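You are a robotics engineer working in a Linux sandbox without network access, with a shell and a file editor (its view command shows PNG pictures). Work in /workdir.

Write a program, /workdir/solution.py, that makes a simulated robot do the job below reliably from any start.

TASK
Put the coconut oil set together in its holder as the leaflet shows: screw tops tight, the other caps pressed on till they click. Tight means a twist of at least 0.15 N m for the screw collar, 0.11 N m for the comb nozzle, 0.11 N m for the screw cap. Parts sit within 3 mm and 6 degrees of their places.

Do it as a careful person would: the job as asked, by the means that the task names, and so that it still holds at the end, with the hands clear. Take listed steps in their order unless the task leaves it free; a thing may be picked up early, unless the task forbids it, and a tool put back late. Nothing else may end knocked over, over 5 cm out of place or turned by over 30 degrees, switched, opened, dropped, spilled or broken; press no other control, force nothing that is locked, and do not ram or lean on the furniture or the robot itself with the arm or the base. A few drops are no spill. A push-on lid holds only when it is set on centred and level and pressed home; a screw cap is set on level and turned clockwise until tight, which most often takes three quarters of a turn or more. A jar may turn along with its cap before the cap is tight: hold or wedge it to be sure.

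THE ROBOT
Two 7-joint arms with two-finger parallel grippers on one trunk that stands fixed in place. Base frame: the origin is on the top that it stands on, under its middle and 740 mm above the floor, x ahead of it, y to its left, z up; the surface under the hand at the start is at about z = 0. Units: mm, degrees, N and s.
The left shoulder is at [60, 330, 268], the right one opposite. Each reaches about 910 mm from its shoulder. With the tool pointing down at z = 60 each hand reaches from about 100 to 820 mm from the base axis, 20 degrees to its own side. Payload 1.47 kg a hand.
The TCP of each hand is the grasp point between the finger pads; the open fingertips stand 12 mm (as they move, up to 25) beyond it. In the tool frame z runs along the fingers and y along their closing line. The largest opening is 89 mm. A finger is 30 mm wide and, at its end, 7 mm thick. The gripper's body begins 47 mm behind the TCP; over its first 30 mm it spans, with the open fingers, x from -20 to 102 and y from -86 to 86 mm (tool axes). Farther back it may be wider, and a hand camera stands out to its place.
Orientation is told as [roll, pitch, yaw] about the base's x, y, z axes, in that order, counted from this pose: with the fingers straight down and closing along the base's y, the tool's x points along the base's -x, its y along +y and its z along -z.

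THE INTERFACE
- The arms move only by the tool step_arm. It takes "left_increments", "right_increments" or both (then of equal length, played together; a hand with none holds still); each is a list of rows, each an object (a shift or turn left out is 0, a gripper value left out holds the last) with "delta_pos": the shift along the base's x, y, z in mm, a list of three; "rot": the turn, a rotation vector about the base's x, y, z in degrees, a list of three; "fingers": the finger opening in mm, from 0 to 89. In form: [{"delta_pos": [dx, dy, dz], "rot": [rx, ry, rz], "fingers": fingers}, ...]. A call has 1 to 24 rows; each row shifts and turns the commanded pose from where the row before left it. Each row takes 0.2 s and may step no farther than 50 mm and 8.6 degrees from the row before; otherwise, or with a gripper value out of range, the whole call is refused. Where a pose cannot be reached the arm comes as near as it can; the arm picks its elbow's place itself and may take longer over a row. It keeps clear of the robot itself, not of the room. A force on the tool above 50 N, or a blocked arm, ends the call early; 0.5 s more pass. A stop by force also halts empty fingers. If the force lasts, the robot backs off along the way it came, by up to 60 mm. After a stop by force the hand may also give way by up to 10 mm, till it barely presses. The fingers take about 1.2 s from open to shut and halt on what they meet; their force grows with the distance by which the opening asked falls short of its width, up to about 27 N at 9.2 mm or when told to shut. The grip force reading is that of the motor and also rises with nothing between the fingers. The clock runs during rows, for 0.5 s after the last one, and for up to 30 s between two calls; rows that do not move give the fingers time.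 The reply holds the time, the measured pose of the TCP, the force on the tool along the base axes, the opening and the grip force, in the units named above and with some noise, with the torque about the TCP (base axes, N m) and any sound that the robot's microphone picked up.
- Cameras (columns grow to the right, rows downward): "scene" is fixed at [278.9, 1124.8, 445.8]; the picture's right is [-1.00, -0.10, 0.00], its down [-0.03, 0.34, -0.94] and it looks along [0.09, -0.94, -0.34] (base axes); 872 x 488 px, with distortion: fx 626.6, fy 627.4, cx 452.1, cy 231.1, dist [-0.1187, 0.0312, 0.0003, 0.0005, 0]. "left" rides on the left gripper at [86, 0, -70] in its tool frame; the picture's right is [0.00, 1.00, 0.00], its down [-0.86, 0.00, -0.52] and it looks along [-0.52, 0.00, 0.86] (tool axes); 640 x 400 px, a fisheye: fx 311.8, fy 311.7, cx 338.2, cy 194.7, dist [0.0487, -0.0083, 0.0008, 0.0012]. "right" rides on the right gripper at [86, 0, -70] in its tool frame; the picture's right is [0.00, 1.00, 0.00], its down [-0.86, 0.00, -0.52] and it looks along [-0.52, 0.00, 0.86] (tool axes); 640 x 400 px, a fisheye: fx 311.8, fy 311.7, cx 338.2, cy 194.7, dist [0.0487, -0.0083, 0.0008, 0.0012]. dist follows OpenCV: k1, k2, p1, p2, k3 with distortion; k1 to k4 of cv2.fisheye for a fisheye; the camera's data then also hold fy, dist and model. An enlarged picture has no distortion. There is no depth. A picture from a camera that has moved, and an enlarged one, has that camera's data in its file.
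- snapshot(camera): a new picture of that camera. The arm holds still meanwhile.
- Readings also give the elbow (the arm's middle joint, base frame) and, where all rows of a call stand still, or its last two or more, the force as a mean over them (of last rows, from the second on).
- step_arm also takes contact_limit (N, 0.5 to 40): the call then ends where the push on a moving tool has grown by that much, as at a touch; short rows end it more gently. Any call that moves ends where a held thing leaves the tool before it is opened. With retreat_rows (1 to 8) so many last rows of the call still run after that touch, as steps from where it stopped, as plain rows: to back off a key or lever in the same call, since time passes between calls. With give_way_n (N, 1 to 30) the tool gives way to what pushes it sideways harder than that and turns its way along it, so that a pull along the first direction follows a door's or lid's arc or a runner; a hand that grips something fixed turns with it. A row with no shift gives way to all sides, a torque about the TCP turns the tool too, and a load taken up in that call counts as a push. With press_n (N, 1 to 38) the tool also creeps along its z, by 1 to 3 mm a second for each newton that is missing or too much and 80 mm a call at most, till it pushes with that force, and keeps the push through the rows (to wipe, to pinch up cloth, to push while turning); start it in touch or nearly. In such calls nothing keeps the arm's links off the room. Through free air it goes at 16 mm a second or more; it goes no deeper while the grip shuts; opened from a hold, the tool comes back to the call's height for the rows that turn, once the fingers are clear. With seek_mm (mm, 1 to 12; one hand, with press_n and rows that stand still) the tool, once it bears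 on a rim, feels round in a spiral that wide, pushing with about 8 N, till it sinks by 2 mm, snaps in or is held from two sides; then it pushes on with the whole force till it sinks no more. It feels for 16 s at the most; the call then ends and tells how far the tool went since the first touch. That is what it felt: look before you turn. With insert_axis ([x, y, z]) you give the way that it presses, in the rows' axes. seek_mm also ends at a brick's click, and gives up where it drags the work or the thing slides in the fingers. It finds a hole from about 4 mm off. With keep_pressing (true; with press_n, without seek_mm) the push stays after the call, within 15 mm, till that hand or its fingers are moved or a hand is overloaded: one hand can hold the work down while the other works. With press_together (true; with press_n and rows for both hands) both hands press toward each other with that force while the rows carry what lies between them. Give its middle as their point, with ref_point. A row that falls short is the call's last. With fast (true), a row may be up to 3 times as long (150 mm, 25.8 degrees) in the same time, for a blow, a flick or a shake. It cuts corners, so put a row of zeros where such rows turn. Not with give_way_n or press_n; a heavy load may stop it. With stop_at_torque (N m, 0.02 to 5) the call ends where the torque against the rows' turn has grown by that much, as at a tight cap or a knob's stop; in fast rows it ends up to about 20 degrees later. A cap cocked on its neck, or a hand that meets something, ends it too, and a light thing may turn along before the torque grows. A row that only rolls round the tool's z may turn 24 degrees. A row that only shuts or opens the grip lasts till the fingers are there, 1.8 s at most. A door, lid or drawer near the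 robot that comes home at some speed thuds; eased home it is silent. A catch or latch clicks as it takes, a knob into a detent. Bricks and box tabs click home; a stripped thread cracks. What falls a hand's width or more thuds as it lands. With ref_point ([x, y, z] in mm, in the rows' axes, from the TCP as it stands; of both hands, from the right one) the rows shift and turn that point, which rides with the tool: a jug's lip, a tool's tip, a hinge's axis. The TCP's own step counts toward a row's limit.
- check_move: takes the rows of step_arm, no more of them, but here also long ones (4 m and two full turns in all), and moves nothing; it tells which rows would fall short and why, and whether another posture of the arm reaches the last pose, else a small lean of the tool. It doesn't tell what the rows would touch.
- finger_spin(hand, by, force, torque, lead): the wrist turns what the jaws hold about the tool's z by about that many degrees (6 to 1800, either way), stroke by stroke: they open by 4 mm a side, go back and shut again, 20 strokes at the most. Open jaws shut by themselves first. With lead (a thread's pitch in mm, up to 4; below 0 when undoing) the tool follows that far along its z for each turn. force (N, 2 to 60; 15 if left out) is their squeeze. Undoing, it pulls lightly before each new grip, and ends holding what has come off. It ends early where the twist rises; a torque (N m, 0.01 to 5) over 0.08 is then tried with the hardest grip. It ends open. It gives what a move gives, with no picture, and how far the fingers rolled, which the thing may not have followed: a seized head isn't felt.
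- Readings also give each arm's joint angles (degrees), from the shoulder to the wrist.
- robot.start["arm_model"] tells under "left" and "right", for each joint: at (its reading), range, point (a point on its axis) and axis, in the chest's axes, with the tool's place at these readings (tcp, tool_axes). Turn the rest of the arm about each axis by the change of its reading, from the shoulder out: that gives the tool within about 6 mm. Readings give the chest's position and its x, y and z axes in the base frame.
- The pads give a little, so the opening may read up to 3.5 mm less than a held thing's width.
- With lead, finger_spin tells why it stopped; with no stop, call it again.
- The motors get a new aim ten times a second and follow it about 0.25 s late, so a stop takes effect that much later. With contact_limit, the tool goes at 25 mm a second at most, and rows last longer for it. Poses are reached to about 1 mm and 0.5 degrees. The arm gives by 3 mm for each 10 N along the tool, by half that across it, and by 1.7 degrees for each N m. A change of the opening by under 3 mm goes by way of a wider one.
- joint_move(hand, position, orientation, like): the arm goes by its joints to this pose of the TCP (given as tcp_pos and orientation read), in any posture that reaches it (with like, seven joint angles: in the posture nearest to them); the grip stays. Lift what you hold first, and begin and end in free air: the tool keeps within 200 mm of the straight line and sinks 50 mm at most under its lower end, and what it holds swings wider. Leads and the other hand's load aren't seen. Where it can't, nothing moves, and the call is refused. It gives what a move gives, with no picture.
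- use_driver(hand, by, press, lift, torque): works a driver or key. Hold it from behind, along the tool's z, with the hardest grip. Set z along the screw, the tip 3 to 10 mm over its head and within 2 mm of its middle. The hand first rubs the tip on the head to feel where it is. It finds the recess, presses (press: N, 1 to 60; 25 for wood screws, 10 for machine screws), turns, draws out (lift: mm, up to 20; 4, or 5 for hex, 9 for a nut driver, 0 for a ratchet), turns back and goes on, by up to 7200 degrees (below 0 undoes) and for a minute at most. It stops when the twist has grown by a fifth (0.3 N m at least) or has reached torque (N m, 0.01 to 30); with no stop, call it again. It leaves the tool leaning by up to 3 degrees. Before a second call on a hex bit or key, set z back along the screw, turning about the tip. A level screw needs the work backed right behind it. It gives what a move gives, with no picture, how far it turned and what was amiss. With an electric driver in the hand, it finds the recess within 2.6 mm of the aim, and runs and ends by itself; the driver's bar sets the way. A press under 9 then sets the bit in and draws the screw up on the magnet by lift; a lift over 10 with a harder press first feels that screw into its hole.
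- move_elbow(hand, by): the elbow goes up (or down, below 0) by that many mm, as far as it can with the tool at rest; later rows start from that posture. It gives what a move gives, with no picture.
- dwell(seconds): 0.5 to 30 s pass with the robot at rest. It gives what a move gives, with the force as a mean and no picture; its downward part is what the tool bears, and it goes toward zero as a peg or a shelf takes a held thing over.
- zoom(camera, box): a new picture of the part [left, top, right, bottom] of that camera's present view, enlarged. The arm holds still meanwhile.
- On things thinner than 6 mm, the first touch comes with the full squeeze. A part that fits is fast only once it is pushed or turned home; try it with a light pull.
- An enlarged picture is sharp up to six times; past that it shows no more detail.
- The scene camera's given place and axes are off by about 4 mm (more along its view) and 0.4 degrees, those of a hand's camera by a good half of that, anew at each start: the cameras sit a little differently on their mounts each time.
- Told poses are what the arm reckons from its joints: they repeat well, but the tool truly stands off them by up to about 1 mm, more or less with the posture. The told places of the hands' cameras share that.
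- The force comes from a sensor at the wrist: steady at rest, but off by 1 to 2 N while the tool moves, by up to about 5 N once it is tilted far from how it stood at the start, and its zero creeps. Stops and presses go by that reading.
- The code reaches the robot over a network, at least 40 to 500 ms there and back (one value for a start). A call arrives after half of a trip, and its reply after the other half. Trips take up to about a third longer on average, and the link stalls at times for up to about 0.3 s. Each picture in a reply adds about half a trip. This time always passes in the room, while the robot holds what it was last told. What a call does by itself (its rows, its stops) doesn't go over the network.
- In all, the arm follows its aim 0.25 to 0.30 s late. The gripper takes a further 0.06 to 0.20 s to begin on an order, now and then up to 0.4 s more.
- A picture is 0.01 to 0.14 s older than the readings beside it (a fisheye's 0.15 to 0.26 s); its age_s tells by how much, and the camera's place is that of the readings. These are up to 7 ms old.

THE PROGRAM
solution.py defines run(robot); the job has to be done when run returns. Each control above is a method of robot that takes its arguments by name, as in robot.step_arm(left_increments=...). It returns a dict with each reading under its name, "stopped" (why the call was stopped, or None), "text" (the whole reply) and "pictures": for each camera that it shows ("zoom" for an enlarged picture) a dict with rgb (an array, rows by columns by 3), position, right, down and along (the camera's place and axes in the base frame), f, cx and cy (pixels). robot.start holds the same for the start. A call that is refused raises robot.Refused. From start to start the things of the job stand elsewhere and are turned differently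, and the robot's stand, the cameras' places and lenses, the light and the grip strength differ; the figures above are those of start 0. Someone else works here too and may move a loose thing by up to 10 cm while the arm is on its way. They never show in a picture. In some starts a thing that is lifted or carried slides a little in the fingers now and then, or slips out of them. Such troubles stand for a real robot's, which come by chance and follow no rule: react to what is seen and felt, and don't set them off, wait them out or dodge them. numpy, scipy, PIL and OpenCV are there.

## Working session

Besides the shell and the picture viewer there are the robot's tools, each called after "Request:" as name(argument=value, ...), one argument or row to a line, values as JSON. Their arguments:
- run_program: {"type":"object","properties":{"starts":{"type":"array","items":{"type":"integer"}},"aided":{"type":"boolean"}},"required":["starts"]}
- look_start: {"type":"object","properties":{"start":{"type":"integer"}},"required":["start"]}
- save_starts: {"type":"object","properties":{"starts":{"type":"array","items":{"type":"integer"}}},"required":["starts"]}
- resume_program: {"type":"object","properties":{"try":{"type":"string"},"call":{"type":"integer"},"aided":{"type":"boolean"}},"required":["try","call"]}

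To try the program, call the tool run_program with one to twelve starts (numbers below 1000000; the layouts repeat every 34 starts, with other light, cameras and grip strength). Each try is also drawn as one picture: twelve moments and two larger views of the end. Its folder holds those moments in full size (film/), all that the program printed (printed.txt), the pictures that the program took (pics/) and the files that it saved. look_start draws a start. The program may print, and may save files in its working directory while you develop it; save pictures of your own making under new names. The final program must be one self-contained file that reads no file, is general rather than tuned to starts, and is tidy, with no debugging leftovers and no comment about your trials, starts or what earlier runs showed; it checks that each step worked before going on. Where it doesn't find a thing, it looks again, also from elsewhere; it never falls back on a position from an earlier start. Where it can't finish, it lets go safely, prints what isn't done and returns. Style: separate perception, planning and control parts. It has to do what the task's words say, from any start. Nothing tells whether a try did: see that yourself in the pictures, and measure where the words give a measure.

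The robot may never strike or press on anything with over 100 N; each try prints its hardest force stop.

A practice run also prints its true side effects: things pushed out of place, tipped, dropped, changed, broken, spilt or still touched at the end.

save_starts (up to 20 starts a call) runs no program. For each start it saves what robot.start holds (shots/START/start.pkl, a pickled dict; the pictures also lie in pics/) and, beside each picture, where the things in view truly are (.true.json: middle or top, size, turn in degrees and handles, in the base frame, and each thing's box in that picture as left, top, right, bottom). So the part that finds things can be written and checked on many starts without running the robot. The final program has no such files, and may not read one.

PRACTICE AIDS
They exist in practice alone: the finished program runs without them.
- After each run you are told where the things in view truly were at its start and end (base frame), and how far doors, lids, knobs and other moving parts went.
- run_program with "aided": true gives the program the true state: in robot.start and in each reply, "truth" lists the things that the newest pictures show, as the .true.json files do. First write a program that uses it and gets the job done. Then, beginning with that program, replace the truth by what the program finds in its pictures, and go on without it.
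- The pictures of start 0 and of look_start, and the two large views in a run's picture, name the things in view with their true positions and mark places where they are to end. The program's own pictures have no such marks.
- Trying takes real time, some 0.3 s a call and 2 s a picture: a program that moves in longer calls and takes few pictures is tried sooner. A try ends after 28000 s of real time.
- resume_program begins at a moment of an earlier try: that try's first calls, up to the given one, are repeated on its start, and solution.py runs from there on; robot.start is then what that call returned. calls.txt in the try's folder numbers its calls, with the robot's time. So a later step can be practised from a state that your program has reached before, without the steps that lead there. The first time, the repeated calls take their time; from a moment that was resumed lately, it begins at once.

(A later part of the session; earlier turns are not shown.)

```bash
cd /workdir; cat src/00_head.py src/10_geometry.py src/20_robot.py src/30_camera.py
```

```text
"""Puts the coconut oil set together in its holder."""

import functools
import heapq
import itertools

import cv2
import numpy as np
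from scipy import ndimage
from scipy.optimize import least_squares, minimize
from scipy.spatial import ConvexHull
from scipy.spatial.transform import Rotation


# ======================================================================================
# Geometry
# ======================================================================================

UP = np.array([0.0, 0.0, 1.0])
FINGERS_DOWN = np.diag([-1.0, 1.0, -1.0])


def unit(v):
    v = np.asarray(v, float)
    return v / (np.linalg.norm(v, axis=-1, keepdims=True) + 1e-12)


def wrap(angle, period=360.0):
    return (angle + period / 2) % period - period / 2


def heading(v):
    return np.degrees(np.arctan2(v[..., 1], v[..., 0]))


def level(angle):
    """The horizontal unit vector with this heading."""
    return np.array([np.cos(np.radians(angle)), np.sin(np.radians(angle)), 0.0])


def turn(vector):
    """The rotation matrix of a rotation vector in degrees."""
    return Rotation.from_rotvec(vector, degrees=True).as_matrix()


def turn_vector(matrix):
    return Rotation.from_matrix(matrix).as_rotvec(degrees=True)


class Pose:
    """A rigid placement; `a @ b` chains two of them, `a @ points` moves points."""

    def __init__(self, p=(0, 0, 0), R=None):
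        self.p = np.array(p, float)
        self.R = np.eye(3) if R is None else np.array(R, float)

    @classmethod
    def upright(cls, p, yaw=0.0):
        return cls(p, turn(UP * yaw))

    @classmethod
    def tool(cls, p, facing, lean=0.0):
        """Fingers down with the camera towards `facing`; a lean > 0 lifts the camera."""
        return cls(p, turn(UP * (facing + 180)) @ turn([0, lean, 0]) @ FINGERS_DOWN)

    @classmethod
    def from_reading(cls, position, orientation):
        return cls(position, Rotation.from_euler("xyz", orientation, degrees=True).as_matrix() @ FINGERS_DOWN)

    def reading(self):
        return self.p.tolist(), Rotation.from_matrix(self.R @ FINGERS_DOWN).as_euler("xyz", degrees=True).tolist()

    def __matmul__(self, other):
        if isinstance(other, Pose):
            return Pose(self.R @ other.p + self.p, self.R @ other.R)
        return np.asarray(other, float) @ self.R.T + self.p

    def inverse(self):
        return Pose(-self.R.T @ self.p, self.R.T)

    def shifted(self, by):
        return Pose(self.p + by, self.R)

    def turned(self, vector, about):
        rotation = turn(vector)
        return Pose(about + rotation @ (self.p - about), rotation @ self.R)

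    @property
    def yaw(self):
        return float(heading(self.R[:, 0]))

    @property
    def tilt(self):
        return float(np.degrees(np.arccos(np.clip(self.R[2, 2], -1, 1))))


class Box:
    """A box that stands on its pose's origin."""

    def __init__(self, pose, size, pad=0.0):
        self.half = np.array(size, float) / 2
        self.pose, self.pad = pose @ Pose(UP * self.half[2]), pad

    def distance(self, points):
        d = np.abs((points - self.pose.p) @ self.pose.R) - self.half
        return np.linalg.norm(np.maximum(d, 0), axis=-1) + np.minimum(d.max(-1), 0) - self.pad

    def outline(self):
        return self.pose @ (np.array(list(itertools.product((-1, 1), repeat=3))) * self.half)


class Cylinder:
    """A cylinder round its pose's z, between two heights."""

    def __init__(self, pose, radius, low, high, pad=0.0):
        self.pose, self.radius, self.low, self.high, self.pad = pose, radius, low, high, pad

    def distance(self, points):
        local = (points - self.pose.p) @ self.pose.R
        out = np.hypot(local[..., 0], local[..., 1]) - self.radius
        over = np.maximum(self.low - local[..., 2], local[..., 2] - self.high)
        return np.hypot(np.maximum(out, 0), np.maximum(over, 0)) + np.minimum(np.maximum(out, over), 0) - self.pad

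    def outline(self):
        return self.pose @ [self.radius * level(a) + UP * z for z in (self.low, self.high) for a in range(0, 360, 30)]


class Capsule:
    def __init__(self, a, b, radius, pad=0.0):
        self.a, self.b, self.radius, self.pad = np.array(a, float), np.array(b, float), radius, pad

    def distance(self, points):
        return segment_distance(points, self.a, self.b) - self.radius - self.pad

    def outline(self):
        ball = unit([v for v in itertools.product((-1, 0, 1), repeat=3) if any(v)]) * self.radius
        return np.vstack([self.a + ball, self.b + ball])


class Hull:
    """The convex hull of some corners."""

    def __init__(self, corners, pad=0.0):
        self.corners, self.pad = np.array(corners, float), pad
        self.faces = np.unique(ConvexHull(self.corners).equations.round(6), axis=0)

    def distance(self, points):
        return (points @ self.faces[:, :3].T + self.faces[:, 3]).max(-1) - self.pad

    def outline(self):
        return self.corners


def segment_distance(points, a, b):
    along, offset = b - a, points - a
    share = np.clip((offset * along).sum(-1) / ((along * along).sum(-1) + 1e-9), 0, 1)
    return np.linalg.norm(offset - share[..., None] * along, axis=-1)


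# ======================================================================================
# The robot's own shape and kinematics
# ======================================================================================

HANDS = ("left", "right")
FULL_OPENING = 89.0
PALM = -48.0
FINGER_HALF_WIDTH = 15.0
SELF_GAP = 12.0


def fingertip(opening):
    """How far the fingertips stand beyond the TCP; they swing on 55 mm links."""
    return float(np.sqrt(55.0 ** 2 - (opening / 2 - 9.0) ** 2) - 30.0)


@functools.lru_cache(maxsize=None)
def hand_balls(opening):
    """Balls (x, y, z, radius) that fill the gripper, in the tool frame."""
    tip, half = fingertip(opening), opening / 2
    pivot = np.array([half + 14, tip - 46])
    knuckle = np.array([np.interp(opening, [0, 40, 60, 89], [44, 62, 69, 78]),
                        np.interp(opening, [0, 40, 60, 89], [-42, -50, -57, -69])])
    balls = []
    for side in (-1, 1):
        balls += [(x, side * (half + 3.5), tip - z, 3.5) for x in (-12, -6, 0, 6, 12) for z in (3.5, 9)]
        balls += [(x, side * (half + 7.5), tip - z, 7.5) for x in (-9, 0, 9) for z in (17, 27, 37, 46)]
        balls += [(0, side * y, z, 10) for y, z in np.linspace(pivot, knuckle, 4)[1:]]
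        balls += [(0, side * (knuckle[0] + 45) / 2, (knuckle[1] - 85) / 2, 10)]
        balls += [(x, side * y, PALM - 10, 10) for x in (-14, 14) for y in (8, 25, 42)]
        balls += [(0, side * 26, -80, 28), (0, side * 20, -105, 34), (0, side * 13, -132, 38)]
        balls += [(-43, side * 7, z, 18) for z in (-96, -112)] + [(0, side * 44, -172, 14)]
    balls += [(0, 0, z, 40) for z in (-160, -190, -220, -250)] + [(93, 0, -85, 19)]
    balls += [(x, 0, z, 8) for x, z in np.linspace((42, -125), (78, -100), 4)]
    return np.array(balls, float)


def stand_solids(shoulders):
    """The mast between the arms and the arms' fixed columns."""
    mast = Pose((0, 10, 0))
    solids = [Cylinder(mast, 52, 0, 52, SELF_GAP), Cylinder(mast, 40, 0, 80, SELF_GAP),
              Box(mast.shifted([-20, 0, 76]), (194, 66, 26), SELF_GAP),
              Cylinder(mast.shifted([-80, 0, 0]), 38, 76, 114, SELF_GAP),
              Capsule((-12, 10, 98), (-230, 10, 990), 20, SELF_GAP)]
    for x, y, _ in shoulders:
        foot = Pose((x, y, 0))
        solids += [Cylinder(foot, 49, 0, 230, SELF_GAP), Cylinder(foot, 64, 0, 12, SELF_GAP),
                   Box(foot.shifted([-75, 0, 5]), (64, 56, 38), SELF_GAP)]
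    return solids


class Chain:
    """One arm's kinematics; joint angles come in batches, one posture a row."""

    def __init__(self, model, chest):
        self.at = np.array(model["at"], float)
        self.low, self.high = np.array(model["range"], float).T
        self.points = chest @ model["point"]
        self.axes = unit(model["axis"]) @ chest.R.T
        self.tool = chest @ Pose(model["tcp"], Rotation.from_matrix(np.transpose(model["tool_axes"])).as_matrix())
        self.skews = np.array([np.cross(np.eye(3), axis) for axis in self.axes])
        self.shoulder = self.points[0]
        self.sense = float(np.sign(self.axes[0, 2]))

    def forward(self, q):
        """The tool's positions and axes, and a point on and the axis of every joint."""
        angles = np.radians(np.atleast_2d(q) - self.at)[..., None, None]
        R, t = np.tile(np.eye(3), (len(angles), 1, 1)), np.zeros((len(angles), 3))
        points, axes = [], []
        for i, skew in enumerate(self.skews):
            points.append(R @ self.points[i] + t)
            axes.append(R @ self.axes[i])
            R = R @ (np.eye(3) + np.sin(angles[:, i]) * skew + (1 - np.cos(angles[:, i])) * (skew @ skew))
            t = points[-1] - R @ self.points[i]
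        return R @ self.tool.p + t, R @ self.tool.R, np.stack(points, 1), np.stack(axes, 1)

    def pose(self, q):
        p, R = self.forward(q)[:2]
        return Pose(p[0], R[0])

    def solve(self, p, R, seeds, rounds=25):
        """The postures nearest to the seeds that bring the tool to p and R, and which do."""
        q = np.array(np.atleast_2d(seeds), float)
        for done in range(rounds + 1):
            at, axes_now, points, axes = self.forward(q)
            miss = np.c_[(p - at) / 300, Rotation.from_matrix(R @ axes_now.transpose(0, 2, 1)).as_rotvec()]
            reached = np.linalg.norm(miss, axis=1) < 1e-3
            if done == rounds or reached.all():
                return q, reached
            J = np.concatenate([np.cross(axes, at[:, None] - points) / 300, axes], 2)
            step = np.degrees(J @ np.linalg.solve(J.transpose(0, 2, 1) @ J + 2e-4 * np.eye(6), miss[..., None]))[..., 0]
            q = np.clip(q + step * np.minimum(1, 20 / (np.abs(step).max(1, keepdims=True) + 1e-9)),
                        self.low + 4, self.high - 4)

    def seed(self, pose, swing=0.0):
        """A first guess with the elbow up, or swung to one side."""
        wrist = pose.p - 247 * pose.R[:, 2] - self.shoulder
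        azimuth = heading(wrist)
        outward, rise = np.hypot(*wrist[:2]) - 76, wrist[2]
        span = np.clip(np.hypot(outward, rise), 150, 640)
        lean = 90 - np.degrees(np.arctan2(rise, outward) + np.arccos((298 ** 2 + span ** 2 - 351 ** 2) / (596 * span)))
        bend = 180 - np.degrees(np.arccos((298 ** 2 + 351 ** 2 - span ** 2) / (596 * 351)))
        q = np.array([0, lean - 10, 0, min(bend + 23, 176), 0, 167 - lean - bend, 0], float)
        facing = heading(np.cross(pose.R[:, 1], -UP))
        q[[0, 2, 6]] = self.sense * np.array([wrap(azimuth + swing), -swing, -wrap(facing - azimuth)])
        return np.clip(q, self.low + 4, self.high - 4)

    def links(self, q):
        """The tool's positions and axes, and the links as capsules (ends, ends, radii), shoulder first."""
        p, R, points, axes = self.forward(q)
        shoulder, elbow, wrist = points[:, 0], points[:, 3], points[:, 4]
        side, hinge, nod = self.sense * axes[:, 1], self.sense * axes[:, 3], axes[:, 5]
        upper, fore = unit(points[:, 2] - shoulder), axes[:, 4]
        fore = fore * np.sign(((wrist - elbow) * fore).sum(1, keepdims=True))
        corners = [shoulder - 16 * side, shoulder + 65 * side, shoulder + 65 * side + 110 * upper,
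                   shoulder + 110 * upper, shoulder + 200 * upper - 15 * hinge, elbow + 8 * hinge,
                   elbow - 80 * hinge, wrist - 270 * fore - 10 * hinge, wrist - 130 * fore, wrist - 28 * nod,
                   wrist + 28 * nod, p - 247 * R[:, :, 2]]
        radii = np.array([52, 52, 50, 48, 48, 48, 50, 44, 44, 43, 41], float)
        corners = np.stack(corners, 1)
        return p, R, (corners[:, :-1], corners[:, 1:], radii)

    def solids(self, q, opening):
        """The whole arm in one posture, as an obstacle."""
        p, R, (starts, ends, radii) = self.links(q)
        tool = Pose(p[0], R[0])
        wide = max(52.0, opening / 2 + 45)
        hand = [((0, 0, -247), (0, 0, -80), 54), ((40, 0, -125), (93, 0, -85), 20), ((0, 0, -80), (0, 0, 10), 25),
                ((0, 25 - wide, -55), (0, wide - 25, -55), 28)]
        hand += [((0, y, -40), (0, y, 10), 18) for y in (-opening / 2 - 7, opening / 2 + 7)]
        return ([Capsule(a, b, r, SELF_GAP) for a, b, r in zip(starts[0], ends[0], radii)]
                + [Capsule(tool @ a, tool @ b, r, SELF_GAP) for a, b, r in hand])


# ======================================================================================
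# Perception: pictures
# ======================================================================================

class Picture:
    """An image with its camera's pose and lens."""

    def __init__(self, data, pose=None):
        self.rgb = np.ascontiguousarray(data["rgb"][..., :3])
        self.height, self.width = self.rgb.shape[:2]
        told = Rotation.from_matrix(np.transpose([data["right"], data["down"], data["along"]])).as_matrix()
        self.pose = pose or Pose(data["position"], told)
        self.focus = np.array([data["f"], data.get("fy", data["f"])])
        self.dist = np.array(data["dist"], float) if data.get("dist") is not None else None
        self.centre = np.array([data["cx"], data["cy"]]) - (0.0 if self.dist is None else 0.5)
        self.fisheye = data.get("model") == "fisheye"
        self.spread_edges = {}

    def project(self, points):
        """Pixels of points; points far outside the lens's field land far outside the image."""
        x, y, z = np.moveaxis((np.asarray(points, float) - self.pose.p) @ self.pose.R, -1, 0)
        off = np.hypot(x, y) + 1e-9
        angle = np.arctan2(off, z)
        if self.fisheye:
            near = np.minimum(angle, 1.4)
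            radius = angle * (1 + np.polyval(np.r_[self.dist[3::-1], 0], near ** 2))
        else:
            radius = np.tan(np.minimum(angle, 1.5))
            if self.dist is not None:
                radius = radius * (1 + np.polyval([self.dist[4], self.dist[1], self.dist[0], 0], np.minimum(radius, 1) ** 2))
        return np.stack([x, y], -1) * (radius / off)[..., None] * self.focus + self.centre

    def rays(self, pixels):
        """Unit directions of pixels."""
        flat = (np.asarray(pixels, float) - self.centre) / self.focus
        radius = np.linalg.norm(flat, axis=-1, keepdims=True) + 1e-9
        angles = np.linspace(0, 1.4 if self.fisheye else 1.3, 1500)
        table = (self.project(self.pose @ np.c_[np.sin(angles), 0 * angles, np.cos(angles)])[:, 0]
                 - self.centre[0]) / self.focus[0]
        angle = np.interp(radius, table, angles)
        return np.concatenate([flat / radius * np.sin(angle), np.cos(angle)], -1) @ self.pose.R.T

    def inside(self, pixels, border=0):
        return ((pixels >= border) & (pixels <= [self.width - 1 - border, self.height - 1 - border])).all(-1)

    def box_round(self, points, most=6.0):
        """The part of the view to enlarge so as to see these points."""
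        pixels = self.project(points)
        size = np.array([self.width, self.height], float)
        half = np.maximum((pixels.max(0) - pixels.min(0)) / 2, size / most / 2)
        middle = (pixels.max(0) + pixels.min(0)) / 2
        low, high = np.clip(middle - half, 0, size - 8), np.clip(middle + half, 8, size)
        return [int(round(v)) for v in (*low, *high)]

    def slopes(self):
        """Colour gradients along the columns and rows, in units of what makes a clear edge."""
        smooth = cv2.GaussianBlur(np.sqrt(self.rgb.astype(np.float32) + 12), (0, 0), 1.0)
        slopes = [cv2.Sobel(smooth, cv2.CV_32F, *order, ksize=1) for order in ((1, 0), (0, 1))]
        grain = np.median(np.linalg.norm(np.dstack(slopes), axis=2))
        return [slope / (0.1 + 2 * grain) for slope in slopes]

    def edges_near(self, pixels, normals, width):
        """How far along its normal each pixel's likeliest edge lies, and how clear that is (0 to 1)."""
        steps = np.arange(-np.ceil(2.5 * width), np.ceil(2.5 * width) + 1)
        tangents = normals[:, ::-1] * [1, -1]
        spots = (pixels[:, None, None] + steps[:, None, None] * normals[:, None, None]
                 + np.array([-2, 0, 2])[:, None] * tangents[:, None, None]).astype(np.float32).reshape(len(pixels), -1, 2)
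        dx, dy = (cv2.remap(slope, spots, None, cv2.INTER_LINEAR).reshape(len(pixels), -1, 3, 3).mean(2) for slope in self.slopes)
        across, along = (np.linalg.norm(dx * v[:, :1, None] + dy * v[:, 1:, None], axis=2) for v in (normals, tangents))
        before, here, after = across[:, :-2], across[:, 1:-1], across[:, 2:]
        clear = np.maximum(here - 2 * along[:, 1:-1], 0) * ((here >= before) & (here > after))
        offsets = steps[1:-1] + 0.5 * (after - before) / np.maximum(2 * here - before - after, 1e-6)
        best = np.argmax(np.sqrt(clear) * np.exp(-(steps[1:-1] / width) ** 2 / 2), 1)[:, None]
        clear, offsets = (np.take_along_axis(v, best, 1)[:, 0] for v in (clear, offsets))
        return np.where(clear > 0, offsets, 0), clear ** 2 / (clear ** 2 + 1)

    def directed_edges(self):
        """The clearness of edges, sorted into eight directions."""
        dx, dy = self.slopes
        xx, yy, xy = (cv2.blur((a * b).sum(2), (3, 3)) for a, b in ((dx, dx), (dy, dy), (dx, dy)))
        power, angle = np.hypot(xx - yy, 2 * xy), np.arctan2(2 * xy, xx - yy)
        clear = power / (power + 4)
        return [clear * np.exp(4 * (np.cos(angle - k * np.pi / 4) - 1)).astype(np.float32) for k in range(8)]

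    def edginess(self, pixels, normals, blur):
        """How clear an edge with these normals runs within `blur` pixels of each pixel."""
        shrink = max(1, int(blur / 2))
        if (shrink, round(blur / shrink)) not in self.spread_edges:
            size = shrink * round(blur / shrink) | 1
            maps = [cv2.dilate(edges, np.ones((size, size)))[::shrink, ::shrink] for edges in self.directed_edges]
            maps = [cv2.GaussianBlur(m, (0, 0), 0.8) - 0.6 * cv2.GaussianBlur(m, (0, 0), 6) for m in maps]
            self.spread_edges[shrink, round(blur / shrink)] = np.pad(maps, ((0, 0), (1, 1), (1, 1)))
        maps = self.spread_edges[shrink, round(blur / shrink)]
        spots = np.clip(pixels / shrink + 1.5, 0, np.array(maps.shape[:0:-1]) - 1).astype(int)
        return maps[np.round(heading(normals) / 22.5).astype(int) % 8, spots[..., 1], spots[..., 0]]
```

```bash
cd /workdir; cat src/34_shapes.py src/35_things.py src/36_fitting.py
```

```text
# ======================================================================================
# Perception: shapes and their edges
# ======================================================================================

def circle(radius, z, count=48):
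    angles = np.linspace(0, 2 * np.pi, count, endpoint=False)
    return np.c_[radius * np.cos(angles), radius * np.sin(angles), np.full(count, z)]


def rectangle(x, y, z, rounding=0.0):
    """A ring of corners; x and y are (from, to)."""
    corners = []
    for k, (cx, cy) in enumerate(((x[1], y[1]), (x[0], y[1]), (x[0], y[0]), (x[1], y[0]))):
        middle = np.array([cx, cy, z]) - rounding * np.sqrt(2) * level(90 * k + 45)
        corners += [middle + rounding * level(90 * k + a) for a in (np.linspace(0, 90, 5) if rounding else (0,))]
    return np.array(corners)


def lathe(*profile):
    """A convex solid of revolution from (radius, height) pairs, bottom first."""
    return Piece([circle(r, z) for r, z in profile])


def block(x, y, z):
    return Piece([rectangle(x, y, height) for height in z])


class Piece:
    """A convex solid spanned by rings of corners, with its edges and the faces beside them."""

    def __init__(self, rings, creases=True):
        self.rings = rings = np.array(rings, float)
        after = np.roll(rings, -1, 1)
        sides = unit(np.cross(after[1:] - rings[:-1], rings[1:] - after[:-1]))
        ends = [unit(np.cross(rings[k], after[k]).sum(0)) * sign for k, sign in ((0, -1), (-1, 1))]
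        faces = np.concatenate([np.broadcast_to(ends[0], rings[:1].shape), sides, np.broadcast_to(ends[1], rings[:1].shape)])
        self.edges = np.concatenate([np.stack([rings, after, faces[:-1], faces[1:]], 2),
                                     np.stack([rings[:-1], rings[1:], np.roll(sides, 1, 1), sides], 2)]).reshape(-1, 4, 3)
        self.sharp = creases & ((self.edges[:, 2] * self.edges[:, 3]).sum(1) < 0.8)
        self.normals = np.vstack([sides.reshape(-1, 3), ends])
        self.offsets = (self.normals * np.vstack([rings[:-1].reshape(-1, 3), rings[0, 0], rings[-1, 0]])).sum(1)
        self.middle = (rings.max((0, 1)) + rings.min((0, 1))) / 2
        self.reach = np.linalg.norm(rings - self.middle, axis=2).max()

    def moved(self, pose):
        return Piece(pose @ self.rings, self.sharp.any())

    def hides(self, points, eye, grown):
        hidden = segment_distance(self.middle, points, eye) < self.reach + 2 * max(grown, 0)
        outside = points[hidden] @ self.normals.T - self.offsets - grown
        change = (eye - points[hidden]) @ self.normals.T
        crossing = -outside / np.where(np.abs(change) < 1e-9, 1e-9, change)
        enters = np.where(change < 0, crossing, 0).max(1, initial=0)
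        hidden[hidden] = enters < np.where(change >= 0, crossing, 1).min(1, initial=1)
        return hidden


class Shape:
    """Convex pieces, and lines that lie on their faces: (corners, the face's normal) each."""

    def __init__(self, pieces, lines=()):
        self.pieces = pieces
        marks = [np.stack(np.broadcast_arrays(corners[:-1], corners[1:], normal, normal), 1) for corners, normal in lines]
        self.edges = np.concatenate([piece.edges for piece in pieces] + marks)
        self.sharp = np.concatenate([piece.sharp for piece in pieces] + [np.ones(len(m), bool) for m in marks])
        self.corners = np.vstack([piece.rings.reshape(-1, 3) for piece in pieces])
        self.middle = (self.corners.max(0) + self.corners.min(0)) / 2

    def hides(self, pose, points, eye, grown):
        """Which points the shape, at this pose and grown by so much, hides from the eye."""
        back = pose.inverse()
        points, eye = back @ points, back @ eye
        return np.any([piece.hides(points, eye, grown) for piece in self.pieces], 0)

    def outline(self, pose, picture, covers=(), count=300):
        """Points on the edges that the picture should show, and the edges' directions, in the shape's frame."""
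        eye = pose.inverse() @ picture.pose.p
        a, b, one, other = np.moveaxis(self.edges, 1, 0)
        sight = unit(eye - a)
        facing = np.stack([(one * sight).sum(1), (other * sight).sum(1)])
        shown = (facing.prod(0) < 0) | (self.sharp & (facing.min(0) > 0.08))
        a, b = a[shown], b[shown]
        lengths = np.r_[0, np.cumsum(np.linalg.norm(np.cross(b - a, sight[shown]), axis=1) / np.linalg.norm(eye - a, axis=1))]
        at = np.interp((np.arange(8 * count) + 0.5) / (8 * count) * lengths[-1], lengths, np.arange(len(lengths)))
        index = np.minimum(at.astype(int), len(a) - 1)
        points = a[index] + (at - index)[:, None] * (b - a)[index]
        seen = np.flatnonzero(picture.inside(picture.project(pose @ points), 3))
        seen = seen[::max(1, len(seen) // count)]
        seen = seen[~self.hides(Pose(), points[seen], eye, -0.1)]
        for shape, place in covers:
            seen = seen[~shape.hides(place, pose @ points[seen], picture.pose.p, 0.3)]
        return points[seen], unit(b - a)[index[seen]]


def loop(corners, normal=UP):
    return np.vstack([corners, corners[:1]]), np.array(normal, float)


@functools.lru_cache(maxsize=64)
def finger_shape(opening):
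    """The fingers' ends as the hand camera sees them, in the tool frame."""
    tip, half, pieces = np.sqrt(55.9 ** 2 - (opening / 2 - 8.5) ** 2) - 30.9, opening / 2, []
    for side in (-1, 1):
        for width, end, layer, chamfer in ((15.7, -2.0, (0.13, 2.2), 2.75), (16.4, -0.73, (2.1, 6.9), 2.75),
                                           (8.3, -12.44, (6.0, 13.87), 0.01)):
            y = sorted(side * (half + v) for v in layer)
            pieces.append(Piece([rectangle((-x, x), y, tip + z) for x, z in
                                 ((width, -38), (width, end - chamfer), (width - chamfer, end))], creases=False))
    return Shape(pieces)


@functools.lru_cache(maxsize=64)
def knuckle_shape(opening):
    """What else of the gripper hides things from the hand camera, in the tool frame."""
    tip, half = fingertip(opening), opening / 2
    pieces = [block((-21, 21), (-52, 52), (-130, PALM + 1))]
    for side in (-1, 1):
        spans = ((-75, (8, 90)), (tip - 58, (max(half - 16, 4), half + 36)), (tip - 37, (half, half + 20)))
        pieces.append(Piece([rectangle((-17, 18), sorted(side * v for v in y), z) for z, y in spans[::2]]))
    return Shape(pieces)


def bottle_shape(width, shoulder, neck, bore, label):
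    half, top, bends = width / 2, shoulder + 14, np.linspace(0.2, np.pi / 2, 4)
    rings = [(3 * np.sin(a), 3 - 3 * np.cos(a)) for a in bends]
    rings += [(r, shoulder - z) for r, z in rings[::-1]]
    body = Piece([rectangle((3 - r - half, half + r - 3), (3 - r - half, half + r - 3), z, r) for r, z in rings])
    reach, low, high, stripe = label
    stripes = [(turn(UP * a) @ [[half + 0.1] * 2, [-reach, reach], [z, z]]).T for a in range(0, 360, 90)
               for z in (low, low + stripe, high - stripe, high)]
    return Shape([body, lathe((neck, shoulder - 1), (neck, top))],
                 [loop(circle(bore, top))] + [(ends, unit(ends.sum(0) * [1, 1, 0])) for ends in stripes])


def rounded(radius, height, rounding):
    """The profile of a cylinder whose top edge is rounded."""
    return [(radius, 0)] + [(radius - rounding * (1 - np.cos(a)), height - rounding * (1 - np.sin(a)))
                            for a in np.linspace(0, np.pi / 2, 5)]


POCKETS = {"brown": (-82.25, 43.55), "white": (0.0, 37.55), "blue": (78.2, 29.55)}
SHAPES = {
    "holder": Shape([block((-125, 125), (-40, 40), (0, 32))],
                    [loop(rectangle((x - w / 2, x + w / 2), (-w / 2, w / 2), 32)) for x, w in POCKETS.values()]),
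    "brown": bottle_shape(42, 74, 9.1, 7.0, (17, 36, 66, 2.4)),
    "white": bottle_shape(36, 84, 9.1, 7.0, (14.5, 46, 76, 2.4)),
    "blue": bottle_shape(28, 58, 7.2, 5.1, (11.4, 22, 52, 2.4)),
    "pump": Shape([lathe((1.5, 0), (1.5, 33)), lathe((1.5, 32), (4.4, 38), (4.4, 58)), lathe((9.5, 58), (9.5, 59.7)),
                   lathe((6.2, 59), (6.2, 71.8)), lathe((2, 71), (2, 83))]),
    "roller": Shape([lathe((4.8, 0), (4.8, 6.5)), lathe((7.5, 6), (7.5, 14), (5.2, 16.7)),
                     lathe((5, 15), (4.3, 16.6), (2.5, 18.3), (0.5, 19))]),
    "collar": Shape([lathe((13.5, 0), (13.5, 12.5), (13, 14.8)), lathe((10.5, 14), (10.5, 20), (9.6, 21))], [loop(circle(6.9, 21))]),
    "nozzle": Shape([lathe((13.5, 0), (13.5, 14), (5.5, 20.2)), lathe((5.5, 20), (4.5, 62.5)), lathe((2.8, 62), (2.8, 71.7), (2, 72.5))]),
    "cap": Shape([lathe(*rounded(11.7, 29, 1.5))]),
    "tip": Shape([lathe(*rounded(6.5, 16, 1.5))]),
    "button": Shape([lathe(*rounded(8, 16, 1.5))]),
    "hood": Shape([lathe(*rounded(13, 34, 1.5))]),
}


# ======================================================================================
# Perception: fitting a shape to the edges in pictures
# ======================================================================================

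class Fit:
    """A pose found in pictures, and the share of the shape's edges that they bear out."""

    def __init__(self, pose, support=0.0, count=0):
        self.pose, self.support, self.count = pose, support, count


class Fitter:
    """Fits one shape; `views` pairs each picture with the (shape, pose) of what may cover it.

    A change of pose has six numbers: a shift in mm and a turn in degrees about the shape's middle,
    both in `axes`. `slack` tells how large each of them may be; 0 fixes it.
    """

    def __init__(self, shape, views, axes=np.eye(3)):
        self.shape, self.views, self.axes = shape, views, axes

    def changed(self, pose, change):
        return pose.turned(self.axes @ change[3:], pose @ self.shape.middle).shifted(self.axes @ change[:3])

    def edges(self, pose, count):
        """For each view: the picture, the points on the edges, their pixels and the normals there."""
        for picture, covers in self.views:
            points, along = self.shape.outline(pose, picture, covers, count)
            if len(points):
                pixels = picture.project(pose @ points)
                tangent = unit(picture.project(pose @ (points + 0.1 * along)) - pixels)
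                yield picture, pose @ points, pixels, tangent[:, ::-1] * [1, -1]

    def search(self, pose, slack, step, keep=3):
        """The best few poses on a grid whose steps move the shape by about `step` mm."""
        middle = pose @ self.shape.middle
        arm = np.linalg.norm(self.shape.corners - self.shape.middle, axis=1).mean()
        steps = np.r_[[step] * 3, [np.degrees(step / arm)] * 3]
        grid = np.stack(np.meshgrid(*[np.arange(-n, n + 1) * s for n, s in zip(np.round(slack / steps), steps)],
                                    indexing="ij"), -1)
        changes = grid.reshape(-1, 6)
        rotations = turn(changes[:, 3:] @ self.axes.T).astype(np.float32)
        centres = (middle + changes[:, :3] @ self.axes.T).astype(np.float32)
        score = np.zeros(len(changes))
        for picture, points, _, normals in self.edges(pose, 130):
            blur = step * picture.focus[0] / np.linalg.norm(middle - picture.pose.p)
            moved = (points - middle).astype(np.float32) @ rotations.transpose(0, 2, 1) + centres[:, None]
            score += picture.edginess(picture.project(moved), normals, blur).sum(1)
        score = score.reshape(grid.shape[:-1])
        peaks = np.flatnonzero(score == ndimage.maximum_filter(score, 3))
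        return [self.changed(pose, changes[i]) for i in peaks[np.argsort(-score.ravel()[peaks])][:keep]]

    def refine(self, pose, slack, reach, prior=None):
        """Draws the shape onto the edges that lie within about `reach` mm."""
        free, prior = np.asarray(slack) > 0, prior or pose
        weights = 1 / np.asarray(slack, float)[free]
        support = count = 0
        for share in (1, 1, 0.6, 0.4, 0.25, 0.15, 0.1):
            middle = pose @ self.shape.middle
            spent = np.r_[(middle - prior @ self.shape.middle) @ self.axes, turn_vector(pose.R @ prior.R.T) @ self.axes]
            rows, misses, support, count = [np.diag(weights)], [-spent[free] * weights], 0, 0
            for picture, points, pixels, normals in self.edges(pose, 300):
                scale = picture.focus[0] / np.linalg.norm(middle - picture.pose.p)
                width = max(share * reach * scale, 1.2)
                offsets, strength = picture.edges_near(pixels, normals, width)
                pull = np.stack([((picture.project(points + 0.05 * axis) - pixels) * normals).sum(1) / 0.05
                                 for axis in self.axes.T], 1)
                J = np.c_[pull, np.radians(np.cross((points - middle) @ self.axes, pull))][:, free]
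                trust = np.sqrt(strength) / (1 + (offsets / width) ** 2) / (2 * width)
                rows.append(J * trust[:, None])
                misses.append(offsets * trust)
                support += (strength * np.exp(-(offsets / max(0.2 * scale, 1.2)) ** 2 / 2)).sum()
                count += len(points)
            change = np.zeros(6)
            change[free] = np.linalg.lstsq(np.vstack(rows), np.concatenate(misses), rcond=None)[0]
            pose = self.changed(pose, change)
        return Fit(pose, support / max(count, 1), count)

    def find(self, pose, span, step, slack=None, keep=3):
        """Searches within `span` of the pose and refines what it finds."""
        span = np.array(span, float)
        slack = span if slack is None else np.array(slack, float)
        fits = [self.refine(found, slack, 1.2 * step, pose) for found in self.search(pose, span, step, keep)]
        return max(fits, key=lambda fit: fit.support)
```

```bash
cd /workdir; cat src/50_planning.py src/60_control.py src/62_eye.py
```

```text
# ======================================================================================
# Planning
# ======================================================================================

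TRAVEL_GAP = 18.0
LINK_SHARES = ((0, 0.0), (0, 1.0), (1, 0.5), (2, 0.0), (2, 0.5), (3, 0.0), (3, 0.5), (4, 0.0), (4, 0.5), (5, 0.0),
               (5, 0.5), (6, 0.0), (6, 0.5), (7, 0.0), (7, 0.33), (7, 0.67), (8, 0.0), (8, 0.33), (8, 0.67),
               (9, 0.0), (9, 1.0), (10, 0.5))


class Body:
    """One arm with its fingers at some opening and perhaps a load, among obstacles."""

    def __init__(self, chain, solids, opening, load=None):
        self.chain, self.solids = chain, solids
        self.balls = hand_balls(float(round(opening)))
        self.own = len(self.balls)
        if load is not None:
            self.balls = np.vstack([self.balls, load])
        self.link, self.share = np.array(LINK_SHARES).T
        self.link = self.link.astype(int)

    def hand_gap(self, p, R):
        """The room round the hand alone, for many tool poses."""
        centres = np.einsum("nij,mj->nmi", R, self.balls[:, :3]) + p[:, None]
        radii = self.balls[:, 3]
        over_table = centres[..., 2] - radii + np.where(radii < 5, 30.0, -4.0)
        over_table[:, self.own:] = np.inf
        return np.minimum(over_table.min(1), self._least(centres, radii, self.solids))

    def gap(self, q):
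        """The least distance between the arm and anything else, for many postures."""
        p, R, (starts, ends, radii) = self.chain.links(q)
        centres = starts[:, self.link] + self.share[:, None] * (ends - starts)[:, self.link]
        sizes = radii[self.link]
        others = [s for s in self.solids if s.distance(self.chain.shoulder - 100 * UP) > 0]
        gap = np.minimum(self.hand_gap(p, R), (centres[..., 2] - sizes).min(1) - 20)
        gap = np.minimum(gap, self._least(centres[:, self.link < 4], sizes[self.link < 4], others))
        gap = np.minimum(gap, self._least(centres[:, self.link >= 4], sizes[self.link >= 4], self.solids))
        big = self.balls[self.balls[:, 3] >= 7]
        far = np.concatenate([centres[:, self.link >= 8], np.einsum("nij,mj->nmi", R, big[:, :3]) + p[:, None]], 1)
        far_sizes = np.r_[sizes[self.link >= 8], big[:, 3]]
        for i in range(5):
            apart = segment_distance(far, starts[:, i, None], ends[:, i, None]) - far_sizes - radii[i] - SELF_GAP
            gap = np.minimum(gap, apart.min(1))
        return gap

    @staticmethod
    def _least(centres, radii, solids, enough=60.0):
        middle = centres.mean(1)
        reach = (np.linalg.norm(centres - middle[:, None], axis=2) + radii).max(1)
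        gap = np.full(len(centres), enough)
        for solid in solids:
            near = solid.distance(middle) - reach < gap
            if near.any():
                gap[near] = np.minimum(gap[near], (solid.distance(centres[near]) - radii).min(1))
        return gap

    def follow(self, tracks, swings=(0,)):
        """Tries every track of tool poses from several postures.

        Returns (score, gap, track's index, postures), best first, of those that can be followed.
        """
        p = np.array([[pose.p for pose in track] for track in tracks])
        R = np.array([[pose.R for pose in track] for track in tracks])
        room = self.hand_gap(p.reshape(-1, 3), R.reshape(-1, 3, 3)).reshape(len(tracks), -1).min(1)
        tries = [(i, swing) for i in np.flatnonzero(room > 0) for swing in swings]
        if not tries:
            return []
        index, swing = np.array(tries).T
        q = np.array([self.chain.seed(tracks[i][0], s) for i, s in tries])
        fine, gap, postures = np.ones(len(q), bool), np.full(len(q), np.inf), []
        for k in range(p.shape[1]):
            q, reached = self.chain.solve(p[index, k], R[index, k], q)
            fine &= reached
            if postures:
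                fine &= np.abs(q - postures[-1]).max(1) < 60
            if fine.any():
                gap[fine] = np.minimum(gap[fine], self.gap(q[fine]))
            fine &= gap > 0
            postures.append(q)
        postures = np.stack(postures, 1)
        slack = np.minimum(postures - self.chain.low, self.chain.high - postures).min(1)
        strain = np.maximum(0, [15, 10, 15, 8, 15, 15, 45] - slack).sum(1) + np.maximum(0, 45 - postures[:, :, 3].min(1))
        score = np.minimum(gap, 25) - 0.4 * strain - 0.1 * np.abs(swing) - 0.01 * np.abs(postures[:, 0, 6])
        return sorted(((score[i], gap[i], index[i], postures[i]) for i in np.flatnonzero(fine)), key=lambda o: -o[0])

    def sweep(self, a, b):
        """Postures close enough together to stand for the joint motion from a to b."""
        p, R = self.chain.forward(np.linspace(a, b, 7))[:2]
        marks = np.stack([p, p - 250 * R[:, :, 2], p + 100 * R[:, :, 0]])
        length = max(np.linalg.norm(np.diff(marks, axis=1), axis=2).sum(1).max(), 3 * np.abs(b - a)[:3].max())
        return np.linspace(a, b, int(length / 14) + 3)

    def route(self, start, goal, up=None):
        """Postures to pass through from start to goal, or None; `up` (tool frame) is to stay upright."""
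        nodes = [np.array(start, float), np.array(goal, float)]
        needs = np.minimum(self.gap(nodes) - 2, TRAVEL_GAP)

        def free(i, j):
            q = self.sweep(nodes[i], nodes[j])
            if up is not None and (self.chain.forward(q)[1] @ up)[:, 2].min() < 0.9:
                return False
            return self.gap(q).min() >= min(needs[i], needs[j])

        if free(0, 1):
            return nodes[1:]
        for thorough in (False, True):
            vias = self._vias(nodes[0], nodes[1], thorough)
            gaps = self.gap(vias)
            least = 6 if thorough else TRAVEL_GAP
            nodes = nodes[:2] + list(vias[gaps > least])
            needs = np.r_[needs[:2], np.minimum(gaps[gaps > least] - 2, least)]
            path = cheapest_path(np.array(nodes), free)
            if path:
                return [nodes[i] for i in path[1:]]
        return None

    def _vias(self, start, goal, thorough):
        """Postures above, inside and outside the two ends, and half way between them."""
        shoulder, seeds, poses = self.chain.shoulder, [], []
        for q, other in ((start, goal), (goal, start), ((start + goal) / 2, goal)):
            here = self.chain.pose(q)
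            out = (here.p - shoulder) * [1, 1, 0]
            azimuth, radius = heading(out), np.linalg.norm(out)
            roll = -self.chain.sense * np.array([q[6], other[6], 0])
            heights = (here.p[2] + 50, 250, 340, 430) if thorough else (230, 370)
            for height, reach in itertools.product(heights, (radius, 280, 400, 520) if thorough else (radius, 340)):
                for swerve in (0, -20, 20) if thorough else (0,):
                    p = (shoulder + reach * level(azimuth + swerve)) * [1, 1, 0] + UP * height
                    poses.append(Pose(p, turn(UP * swerve) @ here.R))
                    seeds.append(q)
                    if not swerve:
                        lean = np.degrees(np.arcsin(here.R[2, 0]))
                        poses += [Pose.tool(p, azimuth + r, lean) for r in roll]
                        seeds += [self.chain.seed(pose) for pose in poses[-3:]]
        q, reached = self.chain.solve(np.array([x.p for x in poses]), np.array([x.R for x in poses]), seeds)
        return q[reached]


def cheapest_path(nodes, free, budget=500):
    """A* from node 0 to node 1 that tests an edge only when it comes to use it."""
    cost = np.linalg.norm((nodes[:, None] - nodes) * [1, 1, 0.6, 0.7, 0.4, 0.3, 0.25], axis=2)
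    queue, came_from = [(0.0, 0.0, 0, 0)], {}
    while queue and budget > 0:
        _, spent, node, before = heapq.heappop(queue)
        if node in came_from:
            continue
        if node != before:
            budget -= 1
            if not free(before, node):
                continue
        came_from[node] = before
        if node == 1:
            path = [1]
            while path[-1]:
                path.append(came_from[path[-1]])
            return path[::-1]
        for other in set(range(len(nodes))) - set(came_from):
            total = spent + cost[node, other] + 15
            heapq.heappush(queue, (total + 2 * cost[other, 1], total, other, node))
    return None


# ======================================================================================
# Control
# ======================================================================================

class Trouble(Exception):
    """A step did not work; the caller may try it again."""


class Link:
    """The robot, with its newest readings."""

    def __init__(self, robot):
        self.robot, self.state = robot, robot.start

    def call(self, name, **arguments):
        try:
            reply = getattr(self.robot, name)(**arguments)
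        except self.robot.Refused as refusal:
            raise Trouble(f"{name} was refused: {refusal}") from None
        if "left_tcp_pos" in reply:
            self.state = reply
        return reply


class Arm:
    """One arm's motions."""

    def __init__(self, link, name):
        self.link, self.name = link, name
        chest = Pose(link.state["chest position"], np.transpose(link.state["chest axes"]))
        self.chain = Chain(link.state["arm_model"][name], chest)
        self.aim = self.pose

    def reading(self, key):
        return np.array(self.link.state[f"{self.name}_{key}"], float)

    @property
    def pose(self):
        return Pose.from_reading(self.reading("tcp_pos"), self.reading("orientation"))

    @property
    def q(self):
        return self.reading("joint angles")

    @property
    def opening(self):
        return float(self.reading("opening"))

    def play(self, rows, **options):
        """Plays the rows; returns the last reply."""
        for first in range(0, len(rows), 24):
            reply = self.link.call("step_arm", **{f"{self.name}_increments": rows[first:first + 24]}, **options)
            for row in rows[first:first + 24]:
                self.aim = Pose(self.aim.p + row.get("delta_pos", 0), turn(row.get("rot", (0, 0, 0))) @ self.aim.R)
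            if reply["stopped"] or options.keys() & {"press_n", "give_way_n", "ref_point"}:
                self.aim = self.pose
            if reply["stopped"]:
                break
        return reply

    def rows_to(self, pose, step=30.0, step_turn=8.0):
        if np.linalg.norm(self.aim.p - self.pose.p) > 2.5:
            self.aim = self.pose
        shift, rotation = pose.p - self.aim.p, turn_vector(pose.R @ self.aim.R.T)
        count = max(1, int(np.ceil(max(np.linalg.norm(shift) / step, np.linalg.norm(rotation) / step_turn))))
        return [{"delta_pos": (shift / count).tolist(), "rot": (rotation / count).tolist()}] * count

    def line(self, pose, step=30.0, **options):
        """A straight move that must not be stopped."""
        reply = self.play(self.rows_to(pose, step), **options)
        if reply["stopped"]:
            raise Trouble(f"the {self.name} hand was stopped on its way")
        if np.linalg.norm(self.pose.p - pose.p) > 6:
            raise Trouble(f"the {self.name} hand fell short of its aim")

    def fingers(self, opening):
        return self.play([{"fingers": float(np.clip(opening, 0, FULL_OPENING))}])

    def rest(self, seconds=0.5):
        return self.link.call("dwell", seconds=seconds)

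    def joints(self, goal):
        """A joint move in hops short enough to be played as they are."""
        start = self.q
        p = self.chain.forward(np.linspace(start, goal, 9))[0]
        if segment_distance(p, p[0], p[-1]).max() > 110 or p[:, 2].min() < min(p[0, 2], p[-1, 2]) - 25:
            self.joints((start + goal) / 2)
            return self.joints(goal)
        position, orientation = self.chain.pose(goal).reading()
        reply = self.link.call("joint_move", hand=self.name, position=position, orientation=orientation,
                               like=np.asarray(goal).tolist())
        self.aim = self.pose if reply["stopped"] else Pose.from_reading(position, orientation)
        if reply["stopped"]:
            raise Trouble(f"the {self.name} arm was stopped on its way")
        return reply


class Eye:
    """A hand's camera; its true place on the hand is found from the sight of the fingers."""

    def __init__(self, link, arm):
        self.link, self.arm, self.lens = link, arm, link.state["pictures"][arm.name]
        self.told = self.mount = arm.pose.inverse() @ Picture(self.lens).pose

    def picture(self, data):
        return Picture(data, self.arm.pose @ self.mount)

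    def glance(self):
        return self.picture(self.link.call("snapshot", camera=self.arm.name)["pictures"][self.arm.name])

    def look(self, points):
        """An enlarged picture of these points."""
        box = Picture(self.lens, self.arm.pose @ self.mount).box_round(points)
        return self.picture(self.link.call("zoom", camera=self.arm.name, box=box)["pictures"]["zoom"])

    def covers(self):
        tool, opening = self.arm.pose, round(self.arm.opening, 1)
        return [(finger_shape(opening), tool), (knuckle_shape(opening), tool)]

    def calibrate(self):
        self.arm.fingers(50)
        self.arm.rest()
        (fingers, tool), knuckles = self.covers()
        picture = self.look(tool @ block((-12, 20), (-44, 44), (-5, 30)).rings.reshape(-1, 3))
        fit = Fitter(fingers, [(picture, [knuckles])], tool.R).find(tool, (6, 6, 6, 0, 0, 0), 0.8, (4, 4, 4, 0.15, 0.15, 0.15))
        if fit.support < 0.45:
            raise Trouble(f"the {self.arm.name} camera does not show its fingers")
        self.mount = fit.pose.inverse() @ tool @ self.mount
        return fit
```

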